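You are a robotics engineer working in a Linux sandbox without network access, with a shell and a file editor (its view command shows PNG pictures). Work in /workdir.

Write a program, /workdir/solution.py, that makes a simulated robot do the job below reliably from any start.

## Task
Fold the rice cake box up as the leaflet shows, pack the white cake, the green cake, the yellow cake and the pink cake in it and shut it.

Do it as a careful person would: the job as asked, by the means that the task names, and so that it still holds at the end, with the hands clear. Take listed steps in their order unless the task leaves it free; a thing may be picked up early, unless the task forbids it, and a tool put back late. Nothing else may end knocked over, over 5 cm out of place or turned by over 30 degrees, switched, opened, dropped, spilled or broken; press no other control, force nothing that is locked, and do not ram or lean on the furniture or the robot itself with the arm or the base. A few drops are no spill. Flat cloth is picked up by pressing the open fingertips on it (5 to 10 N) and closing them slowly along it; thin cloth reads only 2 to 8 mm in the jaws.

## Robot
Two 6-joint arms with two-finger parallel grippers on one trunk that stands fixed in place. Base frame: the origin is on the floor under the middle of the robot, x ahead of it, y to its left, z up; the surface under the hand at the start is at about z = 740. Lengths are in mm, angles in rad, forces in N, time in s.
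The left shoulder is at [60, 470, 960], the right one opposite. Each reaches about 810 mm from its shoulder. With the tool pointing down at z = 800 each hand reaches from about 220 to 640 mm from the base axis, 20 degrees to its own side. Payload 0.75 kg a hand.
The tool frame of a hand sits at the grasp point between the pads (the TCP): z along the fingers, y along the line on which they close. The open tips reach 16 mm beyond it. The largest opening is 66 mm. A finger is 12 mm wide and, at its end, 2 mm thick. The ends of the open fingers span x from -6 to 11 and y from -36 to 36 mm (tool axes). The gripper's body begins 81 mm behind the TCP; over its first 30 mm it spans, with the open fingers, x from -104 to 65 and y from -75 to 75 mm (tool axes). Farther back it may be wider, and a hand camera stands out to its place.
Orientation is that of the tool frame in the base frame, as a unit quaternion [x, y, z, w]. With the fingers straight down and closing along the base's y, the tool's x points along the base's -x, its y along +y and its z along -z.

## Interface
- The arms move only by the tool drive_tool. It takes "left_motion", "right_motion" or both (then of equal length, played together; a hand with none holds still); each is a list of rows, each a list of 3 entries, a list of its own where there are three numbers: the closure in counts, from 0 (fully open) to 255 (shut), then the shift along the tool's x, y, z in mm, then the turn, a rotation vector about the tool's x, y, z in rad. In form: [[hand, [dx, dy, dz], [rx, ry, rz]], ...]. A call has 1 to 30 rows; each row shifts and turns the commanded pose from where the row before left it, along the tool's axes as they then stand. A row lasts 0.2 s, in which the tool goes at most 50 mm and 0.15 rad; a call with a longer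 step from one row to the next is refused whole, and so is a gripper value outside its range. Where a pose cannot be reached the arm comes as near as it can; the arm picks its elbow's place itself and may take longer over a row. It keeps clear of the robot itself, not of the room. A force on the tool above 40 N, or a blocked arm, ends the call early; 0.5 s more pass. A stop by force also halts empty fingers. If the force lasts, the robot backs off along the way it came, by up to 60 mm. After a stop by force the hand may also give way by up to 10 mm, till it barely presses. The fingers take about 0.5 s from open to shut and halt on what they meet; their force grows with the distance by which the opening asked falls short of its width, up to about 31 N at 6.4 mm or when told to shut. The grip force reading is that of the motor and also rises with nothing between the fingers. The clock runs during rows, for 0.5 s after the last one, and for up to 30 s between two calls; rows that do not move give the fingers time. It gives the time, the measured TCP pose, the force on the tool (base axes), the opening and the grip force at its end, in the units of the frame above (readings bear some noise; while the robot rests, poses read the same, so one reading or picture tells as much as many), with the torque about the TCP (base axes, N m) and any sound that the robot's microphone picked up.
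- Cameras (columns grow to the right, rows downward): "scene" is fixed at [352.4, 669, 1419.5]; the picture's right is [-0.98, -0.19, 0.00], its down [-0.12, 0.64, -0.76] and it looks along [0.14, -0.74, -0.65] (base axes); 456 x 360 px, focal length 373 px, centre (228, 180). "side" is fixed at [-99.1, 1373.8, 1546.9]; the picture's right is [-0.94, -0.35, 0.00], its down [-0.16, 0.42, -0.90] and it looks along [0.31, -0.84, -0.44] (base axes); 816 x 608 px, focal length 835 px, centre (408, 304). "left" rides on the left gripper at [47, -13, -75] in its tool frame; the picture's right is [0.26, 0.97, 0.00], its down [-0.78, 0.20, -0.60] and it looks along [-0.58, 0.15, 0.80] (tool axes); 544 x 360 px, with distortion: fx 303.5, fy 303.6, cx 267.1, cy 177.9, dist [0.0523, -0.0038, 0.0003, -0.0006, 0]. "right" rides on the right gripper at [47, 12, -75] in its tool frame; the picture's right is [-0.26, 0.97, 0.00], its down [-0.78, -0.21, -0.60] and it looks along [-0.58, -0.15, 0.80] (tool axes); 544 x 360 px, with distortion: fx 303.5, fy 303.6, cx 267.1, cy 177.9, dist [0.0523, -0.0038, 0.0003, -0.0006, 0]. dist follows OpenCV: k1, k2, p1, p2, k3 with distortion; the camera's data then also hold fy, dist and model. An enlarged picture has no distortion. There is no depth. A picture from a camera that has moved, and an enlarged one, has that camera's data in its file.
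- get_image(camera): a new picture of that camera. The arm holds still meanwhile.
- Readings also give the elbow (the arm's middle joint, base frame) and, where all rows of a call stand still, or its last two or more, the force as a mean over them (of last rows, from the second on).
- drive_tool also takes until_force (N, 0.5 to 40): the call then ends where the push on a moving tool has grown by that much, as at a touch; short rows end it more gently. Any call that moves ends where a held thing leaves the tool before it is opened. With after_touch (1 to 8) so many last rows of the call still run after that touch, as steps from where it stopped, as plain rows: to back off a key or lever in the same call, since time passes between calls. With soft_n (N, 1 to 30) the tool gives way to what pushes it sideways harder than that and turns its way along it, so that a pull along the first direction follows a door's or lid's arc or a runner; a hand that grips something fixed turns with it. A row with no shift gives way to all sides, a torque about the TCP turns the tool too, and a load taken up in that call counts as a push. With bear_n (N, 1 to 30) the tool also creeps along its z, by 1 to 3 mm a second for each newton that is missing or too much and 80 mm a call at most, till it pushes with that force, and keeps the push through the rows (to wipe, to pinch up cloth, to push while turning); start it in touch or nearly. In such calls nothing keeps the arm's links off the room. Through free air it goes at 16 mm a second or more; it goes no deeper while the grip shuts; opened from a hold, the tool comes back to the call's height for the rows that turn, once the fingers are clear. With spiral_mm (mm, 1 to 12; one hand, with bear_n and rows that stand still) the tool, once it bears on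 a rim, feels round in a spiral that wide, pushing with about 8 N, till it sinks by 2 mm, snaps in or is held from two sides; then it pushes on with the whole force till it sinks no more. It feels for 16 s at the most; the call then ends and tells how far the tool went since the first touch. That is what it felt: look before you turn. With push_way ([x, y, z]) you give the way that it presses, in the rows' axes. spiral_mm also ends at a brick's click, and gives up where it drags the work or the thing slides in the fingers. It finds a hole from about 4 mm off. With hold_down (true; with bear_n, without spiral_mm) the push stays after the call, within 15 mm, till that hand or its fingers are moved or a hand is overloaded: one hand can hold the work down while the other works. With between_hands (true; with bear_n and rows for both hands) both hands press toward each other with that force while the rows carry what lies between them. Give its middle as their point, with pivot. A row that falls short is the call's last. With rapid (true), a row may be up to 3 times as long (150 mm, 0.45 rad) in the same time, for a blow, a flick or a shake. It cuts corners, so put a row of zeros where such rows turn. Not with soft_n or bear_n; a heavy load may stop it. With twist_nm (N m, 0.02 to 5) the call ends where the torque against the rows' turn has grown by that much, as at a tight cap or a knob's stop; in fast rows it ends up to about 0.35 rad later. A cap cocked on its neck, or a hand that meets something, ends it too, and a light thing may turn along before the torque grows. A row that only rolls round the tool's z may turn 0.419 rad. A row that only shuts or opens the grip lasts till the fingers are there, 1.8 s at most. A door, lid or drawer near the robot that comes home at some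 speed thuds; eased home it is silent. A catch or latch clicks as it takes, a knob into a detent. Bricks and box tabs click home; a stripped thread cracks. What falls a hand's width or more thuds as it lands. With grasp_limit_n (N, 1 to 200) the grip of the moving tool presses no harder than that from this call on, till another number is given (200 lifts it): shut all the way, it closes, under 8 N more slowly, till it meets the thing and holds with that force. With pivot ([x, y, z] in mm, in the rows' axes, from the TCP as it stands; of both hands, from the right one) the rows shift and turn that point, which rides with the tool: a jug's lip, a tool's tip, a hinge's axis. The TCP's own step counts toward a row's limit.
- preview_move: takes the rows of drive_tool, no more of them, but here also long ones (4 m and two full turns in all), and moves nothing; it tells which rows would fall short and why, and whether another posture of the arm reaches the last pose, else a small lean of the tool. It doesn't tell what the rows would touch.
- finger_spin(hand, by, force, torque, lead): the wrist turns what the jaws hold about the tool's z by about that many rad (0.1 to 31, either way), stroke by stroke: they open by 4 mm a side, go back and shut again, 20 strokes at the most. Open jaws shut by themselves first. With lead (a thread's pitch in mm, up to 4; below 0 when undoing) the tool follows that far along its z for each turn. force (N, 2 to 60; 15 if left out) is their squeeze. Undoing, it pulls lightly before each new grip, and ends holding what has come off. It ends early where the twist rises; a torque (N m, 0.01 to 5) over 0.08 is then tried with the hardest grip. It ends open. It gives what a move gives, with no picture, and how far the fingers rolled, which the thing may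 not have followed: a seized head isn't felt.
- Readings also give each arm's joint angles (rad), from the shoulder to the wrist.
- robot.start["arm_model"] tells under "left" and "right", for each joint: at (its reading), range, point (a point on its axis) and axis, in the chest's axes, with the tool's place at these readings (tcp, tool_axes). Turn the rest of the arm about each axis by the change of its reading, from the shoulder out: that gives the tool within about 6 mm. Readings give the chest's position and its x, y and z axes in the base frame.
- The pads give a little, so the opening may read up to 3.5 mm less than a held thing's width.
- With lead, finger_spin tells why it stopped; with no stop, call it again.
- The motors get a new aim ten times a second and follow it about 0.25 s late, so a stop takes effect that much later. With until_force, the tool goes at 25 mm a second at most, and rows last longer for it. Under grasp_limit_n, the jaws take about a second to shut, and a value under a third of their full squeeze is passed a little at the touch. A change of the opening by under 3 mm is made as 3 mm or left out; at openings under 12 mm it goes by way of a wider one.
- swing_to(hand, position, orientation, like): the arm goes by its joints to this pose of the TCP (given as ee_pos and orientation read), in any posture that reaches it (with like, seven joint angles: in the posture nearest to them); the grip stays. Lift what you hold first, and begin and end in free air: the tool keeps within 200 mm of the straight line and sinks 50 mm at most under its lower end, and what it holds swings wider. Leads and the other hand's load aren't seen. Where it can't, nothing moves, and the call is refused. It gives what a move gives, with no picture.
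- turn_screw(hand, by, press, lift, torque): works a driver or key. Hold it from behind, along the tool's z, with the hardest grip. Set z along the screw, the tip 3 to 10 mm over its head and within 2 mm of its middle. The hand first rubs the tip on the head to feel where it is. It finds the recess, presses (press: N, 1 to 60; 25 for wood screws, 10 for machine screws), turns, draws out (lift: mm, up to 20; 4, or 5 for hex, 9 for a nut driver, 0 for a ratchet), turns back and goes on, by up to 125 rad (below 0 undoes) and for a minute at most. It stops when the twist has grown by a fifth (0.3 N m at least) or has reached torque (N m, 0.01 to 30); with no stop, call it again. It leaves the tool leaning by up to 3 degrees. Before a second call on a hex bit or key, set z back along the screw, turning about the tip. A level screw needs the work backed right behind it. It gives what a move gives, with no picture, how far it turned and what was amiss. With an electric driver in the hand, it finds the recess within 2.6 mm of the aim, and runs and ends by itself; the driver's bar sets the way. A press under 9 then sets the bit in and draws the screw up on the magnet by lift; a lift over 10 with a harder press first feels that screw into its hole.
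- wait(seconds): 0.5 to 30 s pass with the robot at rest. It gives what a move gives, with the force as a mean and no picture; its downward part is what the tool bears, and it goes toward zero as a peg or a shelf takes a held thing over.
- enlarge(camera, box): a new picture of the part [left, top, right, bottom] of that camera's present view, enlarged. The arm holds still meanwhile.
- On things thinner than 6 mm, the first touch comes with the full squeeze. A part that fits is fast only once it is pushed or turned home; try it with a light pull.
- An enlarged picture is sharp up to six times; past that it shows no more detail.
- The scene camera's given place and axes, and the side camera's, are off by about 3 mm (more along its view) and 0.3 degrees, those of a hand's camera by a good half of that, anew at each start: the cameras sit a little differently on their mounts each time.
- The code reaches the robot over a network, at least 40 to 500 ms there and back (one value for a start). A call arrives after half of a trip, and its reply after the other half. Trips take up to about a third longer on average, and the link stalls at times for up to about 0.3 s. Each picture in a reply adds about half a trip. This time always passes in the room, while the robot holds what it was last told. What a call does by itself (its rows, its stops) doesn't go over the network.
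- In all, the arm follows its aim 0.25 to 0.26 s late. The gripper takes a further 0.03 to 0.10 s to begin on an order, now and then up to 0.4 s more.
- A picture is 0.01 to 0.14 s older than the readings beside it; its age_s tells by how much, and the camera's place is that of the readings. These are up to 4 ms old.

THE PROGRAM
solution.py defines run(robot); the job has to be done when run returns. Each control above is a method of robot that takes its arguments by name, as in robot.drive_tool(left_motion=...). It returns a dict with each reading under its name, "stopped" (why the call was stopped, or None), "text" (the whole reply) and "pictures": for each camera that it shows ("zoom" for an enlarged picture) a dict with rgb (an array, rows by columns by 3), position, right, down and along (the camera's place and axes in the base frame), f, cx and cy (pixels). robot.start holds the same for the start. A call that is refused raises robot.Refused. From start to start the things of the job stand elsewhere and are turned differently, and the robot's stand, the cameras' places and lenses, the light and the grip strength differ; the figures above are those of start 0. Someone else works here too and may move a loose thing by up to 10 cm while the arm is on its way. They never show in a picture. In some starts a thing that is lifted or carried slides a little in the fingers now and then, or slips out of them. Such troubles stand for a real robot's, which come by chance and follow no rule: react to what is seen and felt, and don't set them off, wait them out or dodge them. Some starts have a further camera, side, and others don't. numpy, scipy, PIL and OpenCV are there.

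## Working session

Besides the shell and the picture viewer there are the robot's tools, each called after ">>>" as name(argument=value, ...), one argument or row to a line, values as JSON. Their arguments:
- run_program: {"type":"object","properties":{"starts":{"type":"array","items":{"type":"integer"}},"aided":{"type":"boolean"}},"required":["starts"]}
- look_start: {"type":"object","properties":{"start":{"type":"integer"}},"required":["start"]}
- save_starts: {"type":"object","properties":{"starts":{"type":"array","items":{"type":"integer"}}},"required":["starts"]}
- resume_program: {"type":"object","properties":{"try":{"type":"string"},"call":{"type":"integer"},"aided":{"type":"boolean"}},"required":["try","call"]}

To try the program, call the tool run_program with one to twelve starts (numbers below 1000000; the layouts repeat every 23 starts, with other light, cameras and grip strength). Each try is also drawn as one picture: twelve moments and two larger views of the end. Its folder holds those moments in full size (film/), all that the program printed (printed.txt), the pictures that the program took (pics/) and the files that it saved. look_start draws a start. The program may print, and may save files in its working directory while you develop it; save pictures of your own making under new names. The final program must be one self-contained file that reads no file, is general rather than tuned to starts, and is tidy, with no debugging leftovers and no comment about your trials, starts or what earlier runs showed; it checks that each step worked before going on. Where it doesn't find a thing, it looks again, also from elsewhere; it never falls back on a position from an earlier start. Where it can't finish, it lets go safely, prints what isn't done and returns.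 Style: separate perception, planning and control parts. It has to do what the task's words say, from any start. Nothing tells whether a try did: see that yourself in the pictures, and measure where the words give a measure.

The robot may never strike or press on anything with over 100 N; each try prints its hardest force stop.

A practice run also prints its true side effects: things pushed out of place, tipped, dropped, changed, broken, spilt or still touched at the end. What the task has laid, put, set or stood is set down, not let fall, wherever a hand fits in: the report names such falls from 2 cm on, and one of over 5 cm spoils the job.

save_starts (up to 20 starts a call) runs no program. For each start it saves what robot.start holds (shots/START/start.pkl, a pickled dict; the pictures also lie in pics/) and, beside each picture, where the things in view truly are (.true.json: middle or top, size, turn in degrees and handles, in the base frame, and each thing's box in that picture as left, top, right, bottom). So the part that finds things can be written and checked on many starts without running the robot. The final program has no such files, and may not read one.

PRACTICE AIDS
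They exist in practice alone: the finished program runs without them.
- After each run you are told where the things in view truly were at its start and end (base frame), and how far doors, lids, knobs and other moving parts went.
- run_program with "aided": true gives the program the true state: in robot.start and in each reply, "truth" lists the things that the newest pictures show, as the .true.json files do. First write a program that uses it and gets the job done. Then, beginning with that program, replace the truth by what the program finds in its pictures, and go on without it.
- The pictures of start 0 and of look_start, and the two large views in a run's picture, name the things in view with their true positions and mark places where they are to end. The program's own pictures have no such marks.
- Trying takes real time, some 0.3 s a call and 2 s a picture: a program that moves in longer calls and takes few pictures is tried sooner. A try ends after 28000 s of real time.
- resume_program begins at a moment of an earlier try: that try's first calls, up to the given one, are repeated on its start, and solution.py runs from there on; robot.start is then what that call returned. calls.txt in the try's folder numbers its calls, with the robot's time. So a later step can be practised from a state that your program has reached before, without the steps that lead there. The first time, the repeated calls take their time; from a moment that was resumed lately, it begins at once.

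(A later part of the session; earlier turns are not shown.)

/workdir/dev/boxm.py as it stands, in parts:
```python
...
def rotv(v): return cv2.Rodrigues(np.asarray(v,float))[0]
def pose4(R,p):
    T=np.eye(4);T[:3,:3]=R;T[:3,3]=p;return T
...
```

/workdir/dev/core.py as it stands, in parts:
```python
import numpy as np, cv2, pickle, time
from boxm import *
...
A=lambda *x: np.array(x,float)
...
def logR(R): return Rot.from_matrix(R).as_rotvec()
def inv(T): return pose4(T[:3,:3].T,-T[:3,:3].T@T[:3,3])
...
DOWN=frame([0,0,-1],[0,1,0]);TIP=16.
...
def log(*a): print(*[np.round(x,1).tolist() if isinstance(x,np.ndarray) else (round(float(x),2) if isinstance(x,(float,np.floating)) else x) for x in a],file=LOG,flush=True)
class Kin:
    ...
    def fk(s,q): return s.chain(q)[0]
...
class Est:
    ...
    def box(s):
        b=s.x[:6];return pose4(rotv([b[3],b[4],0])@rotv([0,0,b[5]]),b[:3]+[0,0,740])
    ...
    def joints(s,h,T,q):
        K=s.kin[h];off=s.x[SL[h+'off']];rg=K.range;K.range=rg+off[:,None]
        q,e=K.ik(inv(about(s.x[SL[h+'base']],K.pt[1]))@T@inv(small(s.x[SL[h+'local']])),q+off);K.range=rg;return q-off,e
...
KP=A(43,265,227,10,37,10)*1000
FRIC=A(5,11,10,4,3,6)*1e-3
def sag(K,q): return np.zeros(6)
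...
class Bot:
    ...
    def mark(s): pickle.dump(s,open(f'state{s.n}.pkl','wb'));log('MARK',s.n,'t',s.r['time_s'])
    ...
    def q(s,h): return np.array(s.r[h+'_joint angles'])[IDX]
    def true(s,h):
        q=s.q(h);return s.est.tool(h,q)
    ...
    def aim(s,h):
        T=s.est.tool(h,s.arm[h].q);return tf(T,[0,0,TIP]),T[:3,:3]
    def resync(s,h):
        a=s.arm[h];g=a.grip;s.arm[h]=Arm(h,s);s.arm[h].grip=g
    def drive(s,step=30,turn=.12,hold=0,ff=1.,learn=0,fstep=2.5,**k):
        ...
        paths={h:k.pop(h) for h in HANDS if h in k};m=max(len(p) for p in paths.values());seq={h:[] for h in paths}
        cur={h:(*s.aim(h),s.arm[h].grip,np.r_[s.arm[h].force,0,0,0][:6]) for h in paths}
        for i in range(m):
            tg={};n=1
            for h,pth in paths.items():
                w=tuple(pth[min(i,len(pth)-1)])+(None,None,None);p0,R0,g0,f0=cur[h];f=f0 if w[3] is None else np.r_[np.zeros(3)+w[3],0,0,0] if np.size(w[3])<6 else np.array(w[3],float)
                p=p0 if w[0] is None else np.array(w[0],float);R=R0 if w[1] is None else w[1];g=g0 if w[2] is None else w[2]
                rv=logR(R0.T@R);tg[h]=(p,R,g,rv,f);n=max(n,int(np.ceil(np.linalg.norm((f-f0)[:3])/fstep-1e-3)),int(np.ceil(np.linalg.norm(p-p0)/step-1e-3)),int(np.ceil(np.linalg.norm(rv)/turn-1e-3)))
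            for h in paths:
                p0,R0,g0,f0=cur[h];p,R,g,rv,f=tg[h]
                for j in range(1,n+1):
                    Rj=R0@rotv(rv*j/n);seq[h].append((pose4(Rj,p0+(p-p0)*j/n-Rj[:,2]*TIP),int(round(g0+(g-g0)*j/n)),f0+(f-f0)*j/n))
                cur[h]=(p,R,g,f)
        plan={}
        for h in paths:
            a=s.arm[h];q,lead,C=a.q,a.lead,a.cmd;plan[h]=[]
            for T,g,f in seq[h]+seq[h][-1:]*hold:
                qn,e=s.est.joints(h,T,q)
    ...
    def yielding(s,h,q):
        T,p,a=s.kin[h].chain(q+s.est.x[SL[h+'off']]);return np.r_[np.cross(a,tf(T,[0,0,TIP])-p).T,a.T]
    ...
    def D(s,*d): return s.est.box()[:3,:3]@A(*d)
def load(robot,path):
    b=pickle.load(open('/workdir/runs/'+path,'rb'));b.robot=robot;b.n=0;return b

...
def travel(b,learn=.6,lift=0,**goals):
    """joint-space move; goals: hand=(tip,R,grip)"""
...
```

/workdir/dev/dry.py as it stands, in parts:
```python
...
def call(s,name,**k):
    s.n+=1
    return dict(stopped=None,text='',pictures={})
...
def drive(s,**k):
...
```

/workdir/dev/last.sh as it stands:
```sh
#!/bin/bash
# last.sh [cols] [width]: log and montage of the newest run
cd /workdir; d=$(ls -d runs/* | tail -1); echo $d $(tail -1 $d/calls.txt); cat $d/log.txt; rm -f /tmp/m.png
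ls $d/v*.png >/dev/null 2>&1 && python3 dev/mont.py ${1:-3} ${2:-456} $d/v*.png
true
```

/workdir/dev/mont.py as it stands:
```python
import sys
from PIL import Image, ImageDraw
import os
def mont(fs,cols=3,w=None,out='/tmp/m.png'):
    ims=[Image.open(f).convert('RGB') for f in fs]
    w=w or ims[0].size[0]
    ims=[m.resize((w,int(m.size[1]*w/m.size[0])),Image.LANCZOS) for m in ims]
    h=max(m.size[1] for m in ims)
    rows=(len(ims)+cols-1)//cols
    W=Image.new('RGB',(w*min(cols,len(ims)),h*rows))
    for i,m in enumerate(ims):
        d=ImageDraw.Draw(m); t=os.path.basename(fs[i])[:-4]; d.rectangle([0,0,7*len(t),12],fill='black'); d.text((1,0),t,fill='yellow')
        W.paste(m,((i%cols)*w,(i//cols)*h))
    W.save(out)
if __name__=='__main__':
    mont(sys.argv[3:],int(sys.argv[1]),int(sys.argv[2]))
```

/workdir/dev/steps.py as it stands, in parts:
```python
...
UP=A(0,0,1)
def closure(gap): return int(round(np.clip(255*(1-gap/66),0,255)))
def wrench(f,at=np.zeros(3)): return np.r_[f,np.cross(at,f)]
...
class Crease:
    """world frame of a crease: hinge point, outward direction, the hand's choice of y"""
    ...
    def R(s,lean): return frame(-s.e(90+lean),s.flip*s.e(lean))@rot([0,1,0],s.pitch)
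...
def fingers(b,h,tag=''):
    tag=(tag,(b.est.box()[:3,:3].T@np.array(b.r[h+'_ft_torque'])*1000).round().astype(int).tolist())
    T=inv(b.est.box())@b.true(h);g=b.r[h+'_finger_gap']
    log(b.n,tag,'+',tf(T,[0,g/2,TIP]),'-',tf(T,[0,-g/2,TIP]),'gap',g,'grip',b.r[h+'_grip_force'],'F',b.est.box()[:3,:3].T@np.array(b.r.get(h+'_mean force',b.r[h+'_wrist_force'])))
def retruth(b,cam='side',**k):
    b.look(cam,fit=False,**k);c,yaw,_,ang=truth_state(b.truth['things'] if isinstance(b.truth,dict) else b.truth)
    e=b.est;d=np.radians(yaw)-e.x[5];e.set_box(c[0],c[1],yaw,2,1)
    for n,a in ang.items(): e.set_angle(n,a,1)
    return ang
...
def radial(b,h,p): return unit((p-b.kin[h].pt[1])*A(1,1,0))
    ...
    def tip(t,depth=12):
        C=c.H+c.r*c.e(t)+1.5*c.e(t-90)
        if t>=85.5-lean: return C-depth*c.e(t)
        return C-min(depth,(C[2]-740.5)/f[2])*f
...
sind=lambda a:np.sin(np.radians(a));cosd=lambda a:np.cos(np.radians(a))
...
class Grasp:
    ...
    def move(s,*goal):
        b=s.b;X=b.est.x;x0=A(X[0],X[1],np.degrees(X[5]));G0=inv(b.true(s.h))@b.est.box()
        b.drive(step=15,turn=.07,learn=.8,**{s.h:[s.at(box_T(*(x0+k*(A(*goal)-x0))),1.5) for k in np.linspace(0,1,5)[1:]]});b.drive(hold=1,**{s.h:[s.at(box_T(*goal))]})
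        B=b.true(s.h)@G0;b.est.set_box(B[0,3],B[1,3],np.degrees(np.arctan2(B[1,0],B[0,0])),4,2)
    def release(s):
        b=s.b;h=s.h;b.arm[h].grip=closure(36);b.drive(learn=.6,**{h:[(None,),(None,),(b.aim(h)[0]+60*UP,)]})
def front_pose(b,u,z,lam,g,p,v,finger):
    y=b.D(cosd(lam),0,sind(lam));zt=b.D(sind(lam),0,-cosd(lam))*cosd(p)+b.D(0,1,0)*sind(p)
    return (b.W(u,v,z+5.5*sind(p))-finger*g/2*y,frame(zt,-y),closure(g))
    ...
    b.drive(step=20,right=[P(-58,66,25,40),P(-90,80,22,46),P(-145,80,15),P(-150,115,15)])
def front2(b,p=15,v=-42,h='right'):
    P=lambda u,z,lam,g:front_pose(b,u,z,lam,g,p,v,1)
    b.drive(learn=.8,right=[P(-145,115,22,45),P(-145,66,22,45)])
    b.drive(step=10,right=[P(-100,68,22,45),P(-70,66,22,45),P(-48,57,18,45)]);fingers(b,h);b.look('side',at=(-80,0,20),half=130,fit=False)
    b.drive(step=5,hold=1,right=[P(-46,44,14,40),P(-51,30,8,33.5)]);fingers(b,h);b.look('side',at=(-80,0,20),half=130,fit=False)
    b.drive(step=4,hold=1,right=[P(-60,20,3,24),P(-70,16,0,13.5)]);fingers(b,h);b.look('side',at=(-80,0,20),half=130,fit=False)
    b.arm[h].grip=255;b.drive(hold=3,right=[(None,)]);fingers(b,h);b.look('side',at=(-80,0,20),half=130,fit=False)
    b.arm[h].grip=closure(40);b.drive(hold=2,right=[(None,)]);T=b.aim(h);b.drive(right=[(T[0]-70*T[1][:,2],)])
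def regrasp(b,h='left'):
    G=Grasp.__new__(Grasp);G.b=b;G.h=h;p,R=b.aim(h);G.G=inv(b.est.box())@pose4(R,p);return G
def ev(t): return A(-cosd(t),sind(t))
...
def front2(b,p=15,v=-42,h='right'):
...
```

View /tmp/m.png

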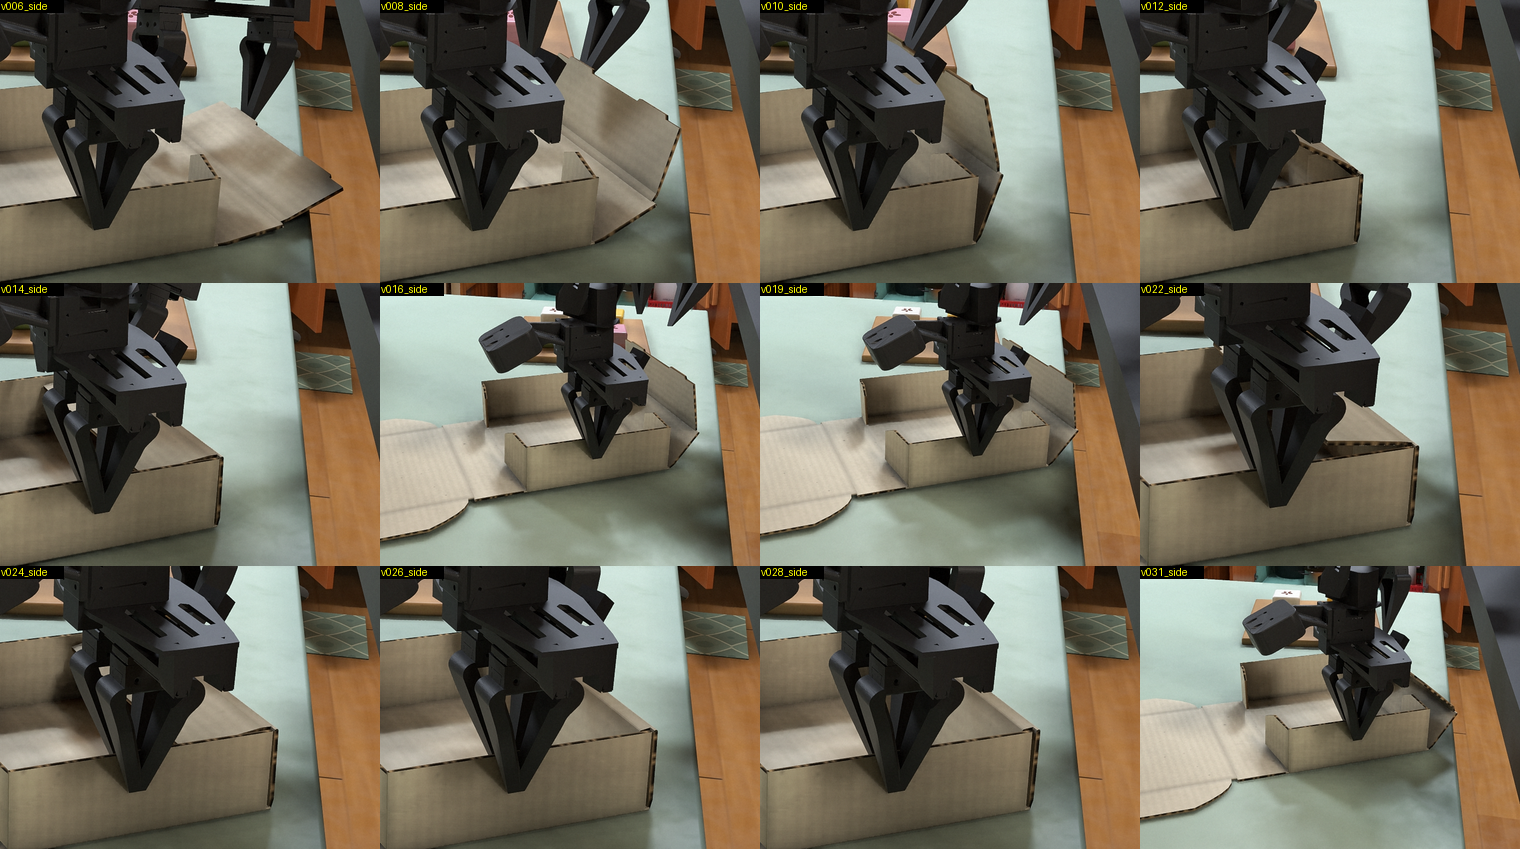

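```bash
cd /workdir; python3 - <<'E'
s=open('dev/core.py').read()
i=s.index("        plan={}\n");j=s.index("        for h in paths:\n            if learn")
new='''        todo={h:seq[h]+seq[h][-1:]*hold for h in paths};s.trace=[]
        while todo[h]:
            plan={}
            for h in paths:
                a=s.arm[h];q,lead,C=a.q,a.lead,a.cmd;plan[h]=[]
                for T,g,f in todo[h][:30]:
                    qn,e=s.est.joints(h,T,q)
                    if e>3: raise RuntimeError(f'unreachable {h} {T[:3,3].round()} {e:.0f} {np.degrees(qn).round()}')
                    if np.abs(qn-q).max()>.5: log('!! joint jump',h,np.degrees(q),np.degrees(qn))
                    lead=np.clip(lead+(qn-q)*3,-FRIC*ff,FRIC*ff);q=qn;N=s.kin[h].fk(q+lead-a.bias-sag(s.kin[h],q)+s.yielding(h,q).T@f/KP);D=inv(C)@N
                    d=D[:3,3];rv=logR(D[:3,:3]);d=d*min(1,49.5/(np.linalg.norm(d)+1e-9));rv=rv*min(1,.149/(np.linalg.norm(rv)+1e-9))
                    C=C@pose4(rotv(rv),d);plan[h].append(([g,d.tolist(),rv.tolist()],q,lead,C,f))
            N=len(plan[h]);s.trace+=[{h:plan[h][i][1] for h in paths} for i in range(N)]
            r=s.call('drive_tool',**{h+'_motion':[p[0] for p in plan[h]] for h in paths},**k)
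            for h in paths:
                a=s.arm[h];row,a.q,a.lead,a.cmd,a.force=plan[h][-1];a.grip=row[0]
                with open('servo.txt','a') as fh: print(int(h=='right'),int(bool(r['stopped'])),int(N==len(todo[h])),*np.r_[a.q,a.lead,a.bias,a.force,s.q(h),sag(s.kin[h],a.q)].round(5),file=fh)
            if r['stopped']:
                log('STOP',s.n,r['stopped'])
                for h in paths:
                    bias=s.arm[h].bias;s.resync(h);s.arm[h].bias=bias
                if 'held thing left' not in r['stopped']: return r
                m=re.search(r'row (\\d+)',r['stopped']);N=max(int(m.group(1))-1,1) if m else N-1
            todo={h:todo[h][N:] for h in paths}
'''
s=s[:i]+new+s[j:]
s=s.replace('import numpy as np, cv2, pickle, time','import numpy as np, cv2, pickle, time, re')
open('dev/core.py','w').write(s)
s=open('dev/steps.py').read()
i=s.rindex('def front2')
s=s[:i]+'''def front2(b,p=15,v=-42,h='right',du=3):
    P=lambda q,lam,g:front_pose(b,q[0]+du,q[1],lam,g,p,v,1)
    look=lambda:b.look('scene',at=(-70,0,25),half=120,fit=False)
    b.drive(learn=.8,right=[P((-145,118),22,50),P((-145,72),22,50)])
    b.drive(step=10,right=[P((-110,74),23,56),P((-82,77),25,60),P((-59,74),25,60),P((-48,64),25,60),P((-42,52),23,56)])
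    b.drive(step=5,hold=1,right=[P((-43.5,37.5),18,48),P((-47,25),12,44)]);fingers(b,h);look()
    b.drive(step=4,hold=1,right=[P((-50,21),8,40),P((-56,15),3,33)]);fingers(b,h);look()
    b.drive(step=4,hold=1,right=[P((-62,13),0,24)]);fingers(b,h);look()
    b.arm[h].grip=255;b.drive(hold=3,right=[(P((-70,13),0,13)[0],)]);fingers(b,h);look()
    b.arm[h].grip=closure(40);b.drive(hold=2,right=[(None,)]);T=b.aim(h);b.drive(right=[(T[0]-70*T[1][:,2],)])
'''
open('dev/steps.py','w').write(s)
E
cat > solution.py <<'E'
import sys; sys.path.insert(0,'/workdir/dev')
from steps import *
def run(robot):
    b=load(robot,'033_start1/state19.pkl');e=b.est
    front2(b);retruth(b,half=220);b.mark()
E
python3 dev/dry.py
```

```text
WARN 1 front2 219 right {'stand': 5, 'table': 66, 'arm': 99} q5min 27.0 [ 73.  34.  92.  -7.  27. -45.]
WARN 2 front2 220 right {'stand': 9, 'table': 43, 'arm': 62} q5min 27.0 [ 66.  49.  67.  -1.  36. -57.]Traceback (most recent call last):
  File "/workdir/dev/dry.py", line 19, in <module>
    runpy.run_path('/workdir/solution.py')['run'](None)
    ~~~~~~~~~~~~~~~~~~~~~~~~~~~~~~~~~~~~~~~~~~~~~^^^^^^
  File "/workdir/solution.py", line 5, in run
    front2(b);retruth(b,half=220);b.mark()
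    ~~~~~~^^^
  File "/workdir/dev/steps.py", line 223, in front2
    b.drive(step=4,hold=1,right=[P((-62,13),0,24)]);fingers(b,h);look()
    ~~~~~~~^^^^^^^^^^^^^^^^^^^^^^^^^^^^^^^^^^^^^^^^
  File "/workdir/dev/dry.py", line 10, in drive
    s.trace=[];r=old(s,**k)
                 ~~~^^^^^^^
  File "/workdir/dev/core.py", line 188, in drive
    if e>3: raise RuntimeError(f'unreachable {h} {T[:3,3].round()} {e:.0f} {np.degrees(qn).round()}')
            ^^^^^^^^^^^^^^^^^^^^^^^^^^^^^^^^^^^^^^^^^^^^^^^^^^^^^^^^^^^^^^^^^^^^^^^^^^^^^^^^^^^^^^^^^
RuntimeError: unreachable right [326. 100. 770.] 16 [ 61.  68.  29.  13.  74. -61.]
```

>>> resume_program(
  try="033_start1",
  call=223,
  aided=true,
)

```text
start 1: the program crashed; ended at 387 s after 6 calls; force stops 0; side effects: cake box inner is still touched; cake box left side is still touched; picture: runs/034_start1/film.png
truly, at the start (base frame, mm): rice cake box middle [379.0, 185.0, 741.0], turned -81.0 degrees; white cake middle [490.0, -224.0, 767.0], turned 96.0 degrees; rice cake box inside top [380.0, 185.0, 743.0], turned -81.0 degrees; green cake middle [477.0, -129.0, 767.0], turned 104.0 degrees; yellow cake middle [395.0, -237.0, 767.0], turned 92.0 degrees; pink cake middle [381.0, -142.0, 767.0], turned 100.0 degrees; cake board middle [436.0, -183.0, 746.0], turned 98.0 degrees; rice cake box right front ear middle [290.0, 59.0, 741.0], turned to -0.0 degrees (shut 90.0, open 0.0); rice cake box wall top middle [246.0, 164.0, 741.0], turned to -0.0 degrees (shut 90.0, open 0.0); rice cake box front wall middle [274.0, 169.0, 741.0], turned to -0.0 degrees (shut 90.0, open 0.0); rice cake box inner wall middle [219.0, 160.0, 741.0], turned to -0.0 degrees (shut 90.0, open 0.0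); rice cake box right side middle [396.0, 75.0, 741.0], turned to 0.0 degrees (shut 90.0, open 0.0); rice cake box left front ear middle [255.0, 278.0, 741.0], turned to -0.0 degrees (shut 90.0, open 0.0); rice cake box left side middle [362.0, 295.0, 741.0], turned to 0.0 degrees (shut 90.0, open 0.0); rice cake box right back ear middle [500.0, 92.0, 741.0], turned to 0.0 degrees (shut 90.0, open 0.0); rice cake box back wall middle [484.0, 202.0, 741.0], turned to -0.0 degrees (shut 90.0, open 0.0)
truly, at the end (base frame, mm): rice cake box middle [364.0, 176.0, 742.0], turned -59.0 degrees; white cake middle [490.0, -224.0, 767.0], turned 96.0 degrees; green cake middle [477.0, -129.0, 767.0], turned 104.0 degrees; yellow cake middle [395.0, -237.0, 767.0], turned 92.0 degrees; pink cake middle [381.0, -142.0, 767.0], turned 100.0 degrees; rice cake box left side middle [320.0, 250.0, 766.0], turned to 89.7 degrees (shut 90.0, open 0.0); rice cake box right front ear middle [327.0, 86.0, 766.0], turned to 89.8 degrees (shut 90.0, open 0.0); rice cake box inner wall middle [313.0, 145.0, 772.0], turned to 44.1 degrees (shut 90.0, open 0.0); rice cake box wall top middle [296.0, 135.0, 790.0], turned to 95.1 degrees (shut 90.0, open 0.0); rice cake box front wall middle [294.0, 134.0, 766.0], turned to 88.1 degrees (shut 90.0, open 0.0); rice cake box left back ear middle [404.0, 268.0, 766.0], turned to 83.7 degrees (shut 90.0, open 0.0); rice cake box right side middle [409.0, 101.0, 766.0], turned to 89.7 degrees (shut 90.0, open 0.0); rice cake box left front ear middle [268.0, 185.0, 766.0], turned to 89.5 degrees (shut 90.0, open 0.0); rice cake box back wall middle [456.0, 230.0, 742.0], turned to -0.0 degrees (shut 90.0, open 0.0); rice cake box right back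 ear middle [466.0, 167.0, 766.0], turned to 80.3 degrees (shut 90.0, open 0.0); rice cake box left lid wing middle [493.0, 370.0, 743.0], turned to 2.0 degrees (shut 90.0, open 0.0)
truly, parts that move: rice cake box right front ear turns from 90 (shut) to 0 (open) degrees: -0 at the start, -0 to 110.3 on the way, 89.8 at the end; rice cake box wall top turns from 90 (shut) to 0 (open) degrees: -0 at the start, -0 to 95.1 on the way, 95.1 at the end; rice cake box front wall turns from 90 (shut) to 0 (open) degrees: -0 at the start, -4.2 to 90.8 on the way, 88.1 at the end; rice cake box inner wall turns from 90 (shut) to 0 (open) degrees: -0 at the start, -0 to 44.1 on the way, 44.1 at the end; rice cake box right side turns from 90 (shut) to 0 (open) degrees: 0 at the start, 0 to 91.6 on the way, 89.7 at the end; rice cake box left front ear turns from 90 (shut) to 0 (open) degrees: -0 at the start, -0 to 95.2 on the way, 89.5 at the end; rice cake box left side turns from 90 (shut) to 0 (open) degrees: 0 at the start, 0 to 90.2 on the way, 89.7 at the end; rice cake box right back ear turns from 90 (shut) to 0 (open) degrees: 0 at the start, 0 to 80.6 on the way, 80.3 at the end
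Traceback (most recent call last):
  File "solution.py", line 5, in run
    front2(b);retruth(b,half=220);b.mark()
    ~~~~~~^^^
  File "/workdir/dev/steps.py", line 223, in front2
    b.drive(step=4,hold=1,right=[P((-62,13),0,24)]);fingers(b,h);look()
    ~~~~~~~^^^^^^^^^^^^^^^^^^^^^^^^^^^^^^^^^^^^^^^^
  File "/workdir/dev/core.py", line 188, in drive
    if e>3: raise RuntimeError(f'unreachable {h} {T[:3,3].round()} {e:.0f} {np.degrees(qn).round()}')
            ^^^^^^^^^^^^^^^^^^^^^^^^^^^^^^^^^^^^^^^^^^^^^^^^^^^^^^^^^^^^^^^^^^^^^^^^^^^^^^^^^^^^^^^^^
RuntimeError: unreachable right [326. 100. 770.] 16 [ 61.  68.  29.  13.  74. -61.]
```

```bash
cd /workdir; dev/last.sh 3 456
```

```text
runs/034_start1 229 387.2 s enlarge
3 ('', [-42, -253, -160]) + [-79.0, -39.9, 35.3] - [-36.0, -40.0, 45.6] gap 44.3 grip 0.0 F [-10.4, -5.4, 11.2]
4  TRUE [365.0, 176.0, 742.0] 31.0 0 front=90 top=89 inner=13 sideL=90 sideR=92 fearL=90 fearR=106 bearL=84 bearR=80
5 ('', [24, -118, 70]) + [-81.0, -41.5, 24.0] - [-47.7, -41.6, 26.2] gap 33.4 grip 1.0 F [-7.3, -4.2, 4.4]
6  TRUE [364.0, 176.0, 742.0] 31.0 0 front=88 top=95 inner=44 sideL=90 sideR=90 fearL=90 fearR=90 bearL=84 bearR=80
```

View /tmp/m.png

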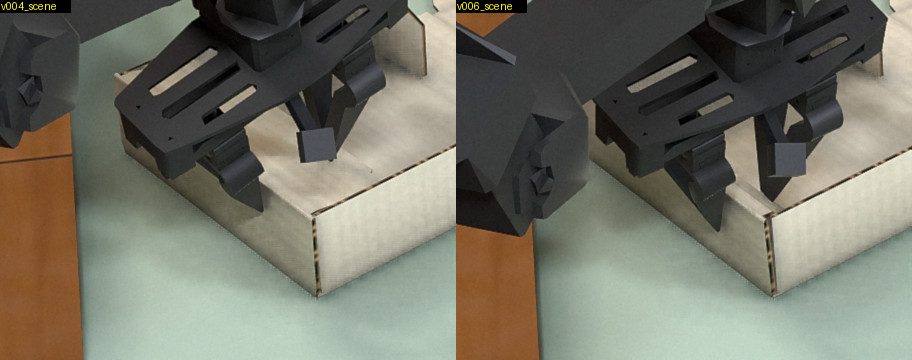

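```bash
cd /workdir; sed -i 's/front2(b);/front2(b,p=21);/' solution.py; python3 dev/dry.py
```

```text
WARN 1 front2 219 right {'stand': 8, 'table': 65, 'arm': 99} q5min 21.0 [ 70.  33.  96.   7.  21. -60.]
 dry ok
```

>>> resume_program(
  try="033_start1",
  call=223,
  aided=true,
)

```text
start 1: the program ran to its end; ended at 396 s after 14 calls; force stops 0; side effects: cake box left side is still touched; picture: runs/035_start1/film.png
truly, at the start (base frame, mm): rice cake box middle [379.0, 185.0, 741.0], turned -81.0 degrees; white cake middle [490.0, -224.0, 767.0], turned 96.0 degrees; rice cake box inside top [380.0, 185.0, 743.0], turned -81.0 degrees; green cake middle [477.0, -129.0, 767.0], turned 104.0 degrees; yellow cake middle [395.0, -237.0, 767.0], turned 92.0 degrees; pink cake middle [381.0, -142.0, 767.0], turned 100.0 degrees; cake board middle [436.0, -183.0, 746.0], turned 98.0 degrees; rice cake box right front ear middle [290.0, 59.0, 741.0], turned to -0.0 degrees (shut 90.0, open 0.0); rice cake box wall top middle [246.0, 164.0, 741.0], turned to -0.0 degrees (shut 90.0, open 0.0); rice cake box front wall middle [274.0, 169.0, 741.0], turned to -0.0 degrees (shut 90.0, open 0.0); rice cake box inner wall middle [219.0, 160.0, 741.0], turned to -0.0 degrees (shut 90.0, open 0.0); rice cake box right side middle [396.0, 75.0, 741.0], turned to 0.0 degrees (shut 90.0, open 0.0); rice cake box left front ear middle [255.0, 278.0, 741.0], turned to -0.0 degrees (shut 90.0, open 0.0); rice cake box left side middle [362.0, 295.0, 741.0], turned to 0.0 degrees (shut 90.0, open 0.0); rice cake box right back ear middle [500.0, 92.0, 741.0], turned to 0.0 degrees (shut 90.0, open 0.0); rice cake box back wall middle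 [484.0, 202.0, 741.0], turned to -0.0 degrees (shut 90.0, open 0.0)
truly, at the end (base frame, mm): rice cake box middle [363.0, 174.0, 741.0], turned -60.0 degrees; white cake middle [490.0, -224.0, 767.0], turned 96.0 degrees; rice cake box inside top [364.0, 175.0, 743.0], turned -60.0 degrees; green cake middle [477.0, -129.0, 767.0], turned 104.0 degrees; yellow cake middle [395.0, -237.0, 767.0], turned 92.0 degrees; pink cake middle [381.0, -142.0, 767.0], turned 100.0 degrees; rice cake box left side middle [320.0, 249.0, 766.0], turned to 89.5 degrees (shut 90.0, open 0.0); rice cake box right front ear middle [323.0, 77.0, 772.0], turned to 81.6 degrees (shut 90.0, open 0.0); rice cake box inner wall middle [284.0, 129.0, 801.0], turned to 36.2 degrees (shut 90.0, open 0.0); rice cake box left back ear middle [404.0, 266.0, 766.0], turned to 83.7 degrees (shut 90.0, open 0.0); rice cake box wall top middle [267.0, 119.0, 783.0], turned to 55.4 degrees (shut 90.0, open 0.0); rice cake box left front ear middle [265.0, 184.0, 766.0], turned to 87.0 degrees (shut 90.0, open 0.0); rice cake box right side middle [409.0, 94.0, 766.0], turned to 77.0 degrees (shut 90.0, open 0.0); rice cake box front wall middle [279.0, 126.0, 761.0], turned to 51.5 degrees (shut 90.0, open 0.0); rice cake box back wall middle [455.0, 227.0, 741.0], turned to 0.0 degrees (shut 90.0, open 0.0); rice cake box right back ear middle [467.0, 158.0, 771.0], turned to 80.2 degrees (shut 90.0, open 0.0)
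truly, parts that move: rice cake box right front ear turns from 90 (shut) to 0 (open) degrees: -0 at the start, -0 to 109.8 on the way, 81.6 at the end; rice cake box wall top turns from 90 (shut) to 0 (open) degrees: -0 at the start, -0 to 97.4 on the way, 55.4 at the end; rice cake box front wall turns from 90 (shut) to 0 (open) degrees: -0 at the start, -0 to 90.6 on the way, 51.5 at the end; rice cake box inner wall turns from 90 (shut) to 0 (open) degrees: -0 at the start, -0 to 70.7 on the way, 36.2 at the end; rice cake box right side turns from 90 (shut) to 0 (open) degrees: 0 at the start, 0 to 91.6 on the way, 77 at the end; rice cake box left front ear turns from 90 (shut) to 0 (open) degrees: -0 at the start, -0 to 90.1 on the way, 87 at the end; rice cake box left side turns from 90 (shut) to 0 (open) degrees: 0 at the start, 0 to 90.1 on the way, 89.5 at the end; rice cake box right back ear turns from 90 (shut) to 0 (open) degrees: 0 at the start, 0 to 80.3 on the way, 80.2 at the end
```

```bash
cd /workdir; dev/last.sh 3 456
```

```text
runs/035_start1 237 395.9 s enlarge
3 ('', [-62, -287, 0]) + [-79.7, -38.2, 36.3] - [-37.1, -38.2, 46.6] gap 43.9 grip 0.8 F [-9.7, -5.0, 10.9]
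4  TRUE [364.0, 176.0, 742.0] 31.0 0 front=90 top=89 inner=13 sideL=90 sideR=92 fearL=90 fearR=106 bearL=84 bearR=80
5 ('', [11, -41, 100]) + [-81.1, -39.6, 25.4] - [-48.2, -39.5, 27.6] gap 33.0 grip 1.1 F [-5.2, -2.6, 4.6]
6  TRUE [364.0, 176.0, 742.0] 31.0 0 front=88 top=94 inner=44 sideL=90 sideR=90 fearL=90 fearR=90 bearL=84 bearR=80
STOP 7 stopped in row 2 (right hand): the held thing left the tool; the commanded pose is now the measured one
8 ('', [32, -65, 50]) + [-78.9, -39.7, 24.7] - [-55.4, -39.5, 24.8] gap 23.5 grip 3.3 F [-11.4, -8.5, 6.1]
9  TRUE [365.0, 177.0, 742.0] 31.0 0 front=89 top=97 inner=56 sideL=90 sideR=90 fearL=90 fearR=90 bearL=84 bearR=80
10 ('', [-104, -321, 0]) + [-77.2, -39.0, 24.1] - [-59.4, -38.9, 24.5] gap 17.8 grip 30.0 F [10.5, 4.9, 2.1]
11  TRUE [366.0, 178.0, 741.0] 31.0 0 front=89 top=91 inner=71 sideL=90 sideR=89 fearL=90 fearR=90 bearL=84 bearR=80
14  TRUE [363.0, 174.0, 742.0] 30.0 0 front=52 top=55 inner=36 sideL=90 sideR=77 fearL=87 fearR=82 bearL=84 bearR=80
MARK 14 t 395.6
```

View /tmp/m.png

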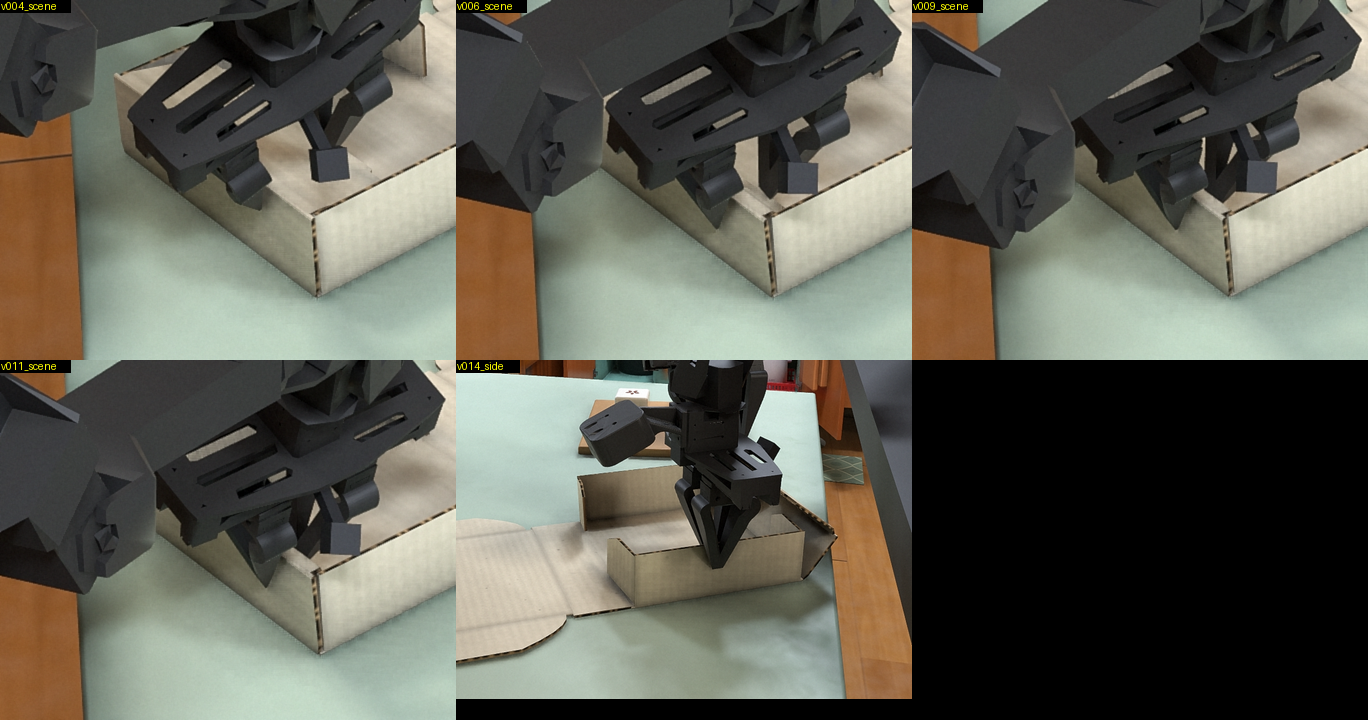

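```bash
cd /workdir; python3 - <<'E'
s=open('dev/steps.py').read()
i=s.rindex('def front2')
s=s[:i]+'''def front2(b,p=21,v=-45,h='right',du=3):
    P=lambda q,lam,g,F=0:(*front_pose(b,q[0]+du,q[1],lam,g,p,v,1),-F*UP)
    look=lambda:b.look('scene',at=(-70,0,25),half=120,fit=False)
    I=A(-74.7,50.5)
    def on(t,lam,F,r=39,slack=2):
        q=I+r*ev(t)+1.5*ev(t-90);return P(q,lam,(q[0]+83.3+slack)/cosd(lam),F)
    b.drive(learn=.8,right=[P((-145,118),22,50),P((-145,72),22,50)])
    b.drive(step=10,right=[P((-110,74),23,56),P((-82,77),25,60),P((-58,75),25,60),P((-44,64),25,62),on(180,22,0,slack=7)])
    b.drive(step=5,hold=1,right=[on(195,17,3),on(210,12,6),on(220,8,6)]);fingers(b,h);look()
    b.drive(step=4,hold=1,right=[on(230,4,5),on(240,0,5),on(248,0,4)]);fingers(b,h);look()
    M=lambda lam,F=0:(P((-70,15),lam,13)[0],P((-70,15),lam,13)[1],255,-F*UP)
    b.arm[h].grip=255;b.drive(hold=1,right=[M(0,2)]);fingers(b,h)
    b.drive(hold=1,turn=.05,right=[M(8)]);fingers(b,h);look()
    b.drive(hold=1,turn=.05,right=[M(-2,3)]);fingers(b,h);look()
    b.arm[h].grip=closure(40);b.drive(hold=2,right=[(None,None,None,0)]);T=b.aim(h);b.drive(right=[(T[0]-70*T[1][:,2],)])
'''
open('dev/steps.py','w').write(s)
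E
sed -i 's/p=21/p=23/' solution.py; python3 dev/dry.py
```

```text
 dry ok
```

>>> resume_program(
  try="033_start1",
  call=223,
  aided=true,
)

```text
start 1: the program ran to its end; ended at 397 s after 14 calls; force stops 0; side effects: cake box left side is still touched; picture: runs/036_start1/film.png
truly, at the start (base frame, mm): rice cake box middle [379.0, 185.0, 741.0], turned -81.0 degrees; white cake middle [490.0, -224.0, 767.0], turned 96.0 degrees; rice cake box inside top [380.0, 185.0, 743.0], turned -81.0 degrees; green cake middle [477.0, -129.0, 767.0], turned 104.0 degrees; yellow cake middle [395.0, -237.0, 767.0], turned 92.0 degrees; pink cake middle [381.0, -142.0, 767.0], turned 100.0 degrees; cake board middle [436.0, -183.0, 746.0], turned 98.0 degrees; rice cake box right front ear middle [290.0, 59.0, 741.0], turned to -0.0 degrees (shut 90.0, open 0.0); rice cake box wall top middle [246.0, 164.0, 741.0], turned to -0.0 degrees (shut 90.0, open 0.0); rice cake box front wall middle [274.0, 169.0, 741.0], turned to -0.0 degrees (shut 90.0, open 0.0); rice cake box inner wall middle [219.0, 160.0, 741.0], turned to -0.0 degrees (shut 90.0, open 0.0); rice cake box right side middle [396.0, 75.0, 741.0], turned to 0.0 degrees (shut 90.0, open 0.0); rice cake box left front ear middle [255.0, 278.0, 741.0], turned to -0.0 degrees (shut 90.0, open 0.0); rice cake box left side middle [362.0, 295.0, 741.0], turned to 0.0 degrees (shut 90.0, open 0.0); rice cake box right back ear middle [500.0, 92.0, 741.0], turned to 0.0 degrees (shut 90.0, open 0.0); rice cake box back wall middle [484.0, 202.0, 741.0], turned to -0.0 degrees (shut 90.0, open 0.0)
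truly, at the end (base frame, mm): rice cake box middle [364.0, 177.0, 742.0], turned -60.0 degrees; white cake middle [490.0, -224.0, 767.0], turned 96.0 degrees; rice cake box inside top [365.0, 178.0, 743.0], turned -60.0 degrees; green cake middle [477.0, -129.0, 767.0], turned 104.0 degrees; yellow cake middle [395.0, -237.0, 767.0], turned 92.0 degrees; pink cake middle [381.0, -142.0, 767.0], turned 100.0 degrees; rice cake box left side middle [320.0, 251.0, 767.0], turned to 90.6 degrees (shut 90.0, open 0.0); rice cake box right front ear middle [325.0, 87.0, 767.0], turned to 89.6 degrees (shut 90.0, open 0.0); rice cake box left back ear middle [404.0, 269.0, 766.0], turned to 83.6 degrees (shut 90.0, open 0.0); rice cake box left front ear middle [267.0, 186.0, 766.0], turned to 89.6 degrees (shut 90.0, open 0.0); rice cake box wall top middle [296.0, 137.0, 791.0], turned to 79.1 degrees (shut 90.0, open 0.0); rice cake box right side middle [408.0, 102.0, 767.0], turned to 88.7 degrees (shut 90.0, open 0.0); rice cake box inner wall middle [299.0, 139.0, 768.0], turned to 99.9 degrees (shut 90.0, open 0.0); rice cake box front wall middle [293.0, 135.0, 766.0], turned to 89.5 degrees (shut 90.0, open 0.0); rice cake box back wall middle [455.0, 231.0, 742.0], turned to -0.5 degrees (shut 90.0, open 0.0); rice cake box right back ear middle [465.0, 167.0, 767.0], turned to 80.1 degrees (shut 90.0, open 0.0)
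truly, parts that move: rice cake box right front ear turns from 90 (shut) to 0 (open) degrees: -0 at the start, -0 to 108.8 on the way, 89.6 at the end; rice cake box wall top turns from 90 (shut) to 0 (open) degrees: -0 at the start, -0 to 96.7 on the way, 79.1 at the end; rice cake box front wall turns from 90 (shut) to 0 (open) degrees: -0 at the start, -0 to 90.5 on the way, 89.5 at the end; rice cake box inner wall turns from 90 (shut) to 0 (open) degrees: -0 at the start, -0 to 109.7 on the way, 99.9 at the end; rice cake box right side turns from 90 (shut) to 0 (open) degrees: 0 at the start, 0 to 91.6 on the way, 88.7 at the end; rice cake box left front ear turns from 90 (shut) to 0 (open) degrees: -0 at the start, -0 to 90.1 on the way, 89.6 at the end; rice cake box left side turns from 90 (shut) to 0 (open) degrees: 0 at the start, 0 to 90.6 on the way, 90.6 at the end; rice cake box right back ear turns from 90 (shut) to 0 (open) degrees: 0 at the start, 0 to 80.3 on the way, 80.1 at the end
```

```bash
cd /workdir; dev/last.sh 3 456
```

```text
runs/036_start1 237 397.1 s enlarge
3 ('', [-33, -258, 100]) + [-79.5, -43.5, 32.0] - [-37.0, -42.6, 38.9] gap 43.0 grip 3.1 F [-8.1, -2.7, 14.7]
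4  TRUE [365.0, 175.0, 742.0] 31.0 0 front=90 top=80 inner=36 sideL=90 sideR=92 fearL=90 fearR=102 bearL=84 bearR=80
5 ('', [38, -114, 0]) + [-82.5, -48.4, 15.1] - [-55.6, -48.0, 15.4] gap 26.9 grip 0.7 F [1.1, 0.7, 1.3]
6  TRUE [363.0, 175.0, 742.0] 30.0 0 front=89 top=97 inner=58 sideL=90 sideR=90 fearL=90 fearR=90 bearL=84 bearR=80
7 ('', [-103, -218, -30]) + [-79.4, -47.0, 16.7] - [-69.4, -46.8, 16.8] gap 10.1 grip 18.4 F [8.0, 5.0, -0.6]
8 ('', [-452, 1058, -60]) + [-78.4, -46.7, 15.9] - [-69.3, -46.7, 17.1] gap 9.2 grip 32.6 F [7.9, 3.6, 2.3]
9  TRUE [364.0, 177.0, 742.0] 31.0 0 front=90 top=70 inner=110 back=-1 sideL=90 sideR=88 fearL=90 fearR=90 bearL=84 bearR=80
   >> 10 heard: click, click
10 ('', [91, -283, 70]) + [-78.4, -47.5, 15.3] - [-70.0, -47.4, 15.1] gap 8.4 grip 31.4 F [-10.7, -4.5, 4.7]
11  TRUE [365.0, 178.0, 742.0] 31.0 0 front=90 top=80 inner=101 sideL=91 sideR=89 fearL=90 fearR=90 bearL=84 bearR=80
14  TRUE [364.0, 177.0, 742.0] 30.0 0 front=90 top=79 inner=100 sideL=91 sideR=89 fearL=90 fearR=90 bearL=84 bearR=80
MARK 14 t 396.7
```

```bash
cd /workdir
cat >> dev/steps.py <<'E'
CREASES={'sideL':((0,86.5),(0,1),49.3),'sideR':((0,-86.5),(0,-1),49.3),'wingL':((221,82),(0,1),41.6),'wingR':((221,-82),(0,-1),41.6),'flap':((283.5,0),(1,0),40.8)}
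def crease(b,h,name):
    c=Crease(b,*CREASES[name]);c.name=name;rad=radial(b,h,c.H)
    c.flip=1 if np.cross(rad,c.o)[2]>0 else -1;return c
def pry3(b,h,c,N=18,S=10,top=42,turn=.149,rapid=False):
    d=min(20,61-c.r);a=c.H-d*c.o+1.5*UP;l0=-2.5;mid=a+33*c.e(l0)
    travel(b,lift=20,**{h:(mid+62*UP,c.R(l0),0)})
    b.drive(learn=.8,**{h:[(mid+10*UP,)]});b.drive(learn=.8,**{h:[(mid+7*UP,)]})
    gap=lambda l:c.r*np.sqrt(1-((3+d*sind(l))/c.r)**2)+d*cosd(l)
    pose=lambda l,g,n=N,k=1:(a+gap(l)/2*c.e(l),c.R(l),g,wrench(-n*UP,-k*gap(l)/2*c.e(l)))
    b.drive(step=4,fstep=4,**{h:[(mid,),(mid,None,None,wrench(-10*UP))]})
    b.arm[h].grip=255;b.drive(hold=3,grasp_limit_n=4,**{h:[pose(l0,255,10,0)]});fingers(b,h,'touch')
    b.drive(fstep=4,**{h:[pose(l0,255,N,.6)]})
    b.drive(hold=1,grasp_limit_n=S,**{h:[pose(l0,255,N,.6)]});fingers(b,h,'shut')
    n=int(np.ceil(np.radians(top-l0)/turn))
    b.drive(turn=.149,fstep=9,**{h:[pose(l,255) for l in np.linspace(l0,top,n+1)[1:]]});fingers(b,h,f'pried (gap {gap(top):.0f})')
    b.look('side',at=tf(inv(b.est.box()),c.H),half=90,fit=False)
    b.arm[h].grip=0;p,R=b.tip(h),b.true(h)[:3,:3]
    b.drive(fstep=8,turn=.149,**{h:[(p,R,0,0),(p+8*UP+4*c.o,),(p+50*UP+10*c.o,c.R(10))]})
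E
cat > solution.py <<'E'
import sys; sys.path.insert(0,'/workdir/dev')
from steps import *
def run(robot):
    b=load(robot,'036_start1/state14.pkl');e=b.est
    travel(b,right=(A(330,-120,950),DOWN,0))
    G=regrasp(b);G.move(340,230,45);G.release();retruth(b,half=260,at=(100,0,0));b.mark()
    for n,turn in(('wingL',.145),('wingR',.08),('flap',.145)):
        pry3(b,'left',crease(b,'left',n),turn=turn);retruth(b,half=260,at=(100,0,0));b.mark()
E
python3 dev/dry.py
```

```text
!! joint jump left [4.0, 35.2, 108.5, 91.5, 26.5, -26.4] [6.1, 33.4, 103.7, 59.2, 25.7, 7.3]
 dry ok
```

>>> resume_program(
  try="036_start1",
  call=237,
  aided=true,
)

```text
start 1: the program ran to its end; ended at 458 s after 38 calls; force stops 1, the hardest at 45 N; side effects: none; picture: runs/037_start1/film.png
truly, at the start (base frame, mm): rice cake box middle [379.0, 185.0, 741.0], turned -81.0 degrees; white cake middle [490.0, -224.0, 767.0], turned 96.0 degrees; rice cake box inside top [380.0, 185.0, 743.0], turned -81.0 degrees; green cake middle [477.0, -129.0, 767.0], turned 104.0 degrees; yellow cake middle [395.0, -237.0, 767.0], turned 92.0 degrees; pink cake middle [381.0, -142.0, 767.0], turned 100.0 degrees; cake board middle [436.0, -183.0, 746.0], turned 98.0 degrees; rice cake box right front ear middle [290.0, 59.0, 741.0], turned to -0.0 degrees (shut 90.0, open 0.0); rice cake box wall top middle [246.0, 164.0, 741.0], turned to -0.0 degrees (shut 90.0, open 0.0); rice cake box front wall middle [274.0, 169.0, 741.0], turned to -0.0 degrees (shut 90.0, open 0.0); rice cake box inner wall middle [219.0, 160.0, 741.0], turned to -0.0 degrees (shut 90.0, open 0.0); rice cake box right side middle [396.0, 75.0, 741.0], turned to 0.0 degrees (shut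 90.0, open 0.0); rice cake box left front ear middle [255.0, 278.0, 741.0], turned to -0.0 degrees (shut 90.0, open 0.0); rice cake box left side middle [362.0, 295.0, 741.0], turned to 0.0 degrees (shut 90.0, open 0.0); rice cake box right back ear middle [500.0, 92.0, 741.0], turned to 0.0 degrees (shut 90.0, open 0.0); rice cake box back wall middle [484.0, 202.0, 741.0], turned to -0.0 degrees (shut 90.0, open 0.0)
truly, at the end (base frame, mm): rice cake box middle [322.0, 236.0, 742.0], turned -38.0 degrees; white cake middle [490.0, -224.0, 767.0], turned 96.0 degrees; rice cake box inside top [323.0, 237.0, 743.0], turned -38.0 degrees; green cake middle [477.0, -129.0, 767.0], turned 104.0 degrees; yellow cake middle [395.0, -237.0, 767.0], turned 92.0 degrees; pink cake middle [381.0, -142.0, 767.0], turned 100.0 degrees; rice cake box lid flap middle [507.0, 477.0, 742.0], turned to 0.4 degrees (shut 90.0, open 0.0); rice cake box lid middle [448.0, 400.0, 741.0], turned to 0.0 degrees (shut 90.0, open 0.0); rice cake box left lid wing middle [372.0, 463.0, 750.0], turned to 27.5 degrees (shut 90.0, open 0.0); rice cake box right lid wing middle [530.0, 341.0, 742.0], turned to 0.2 degrees (shut 90.0, open 0.0); rice cake box back wall middle [387.0, 320.0, 742.0], turned to -0.0 degrees (shut 90.0, open 0.0); rice cake box left back ear middle [325.0, 336.0, 766.0], turned to 83.5 degrees (shut 90.0, open 0.0); blue shorts middle [621.0, 648.0, 777.0], its own corners (two of the hem, then the upper outer ends) [[609.0, 603.0, 745.0], [740.0, 608.0, 745.0], [741.0, 712.0, 750.0], [593.0, 742.0, 746.0]], the middle of its top edge [697.0, 666.0, 745.0], 18% lying open; rice cake box right back ear middle [420.0, 265.0, 767.0], turned to 80.0 degrees (shut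 90.0, open 0.0); washing basket middle [642.0, 653.0, 780.0], turned -1.0 degrees; cake board middle [436.0, -183.0, 746.0], turned 98.0 degrees
truly, parts that move: rice cake box right front ear turns from 90 (shut) to 0 (open) degrees: -0 at the start, -0 to 108.8 on the way, 89.6 at the end; rice cake box wall top turns from 90 (shut) to 0 (open) degrees: -0 at the start, -0 to 96.7 on the way, 79.1 at the end; rice cake box front wall turns from 90 (shut) to 0 (open) degrees: -0 at the start, -0 to 90.5 on the way, 89.5 at the end; rice cake box inner wall turns from 90 (shut) to 0 (open) degrees: -0 at the start, -0 to 109.7 on the way, 99.9 at the end; rice cake box right side turns from 90 (shut) to 0 (open) degrees: 0 at the start, 0 to 91.6 on the way, 88.7 at the end; rice cake box left front ear turns from 90 (shut) to 0 (open) degrees: -0 at the start, -0 to 90.1 on the way, 89.6 at the end; rice cake box left side turns from 90 (shut) to 0 (open) degrees: 0 at the start, 0 to 90.6 on the way, 90.5 at the end; rice cake box right back ear turns from 90 (shut) to 0 (open) degrees: 0 at the start, 0 to 80.3 on the way, 80 at the end
```

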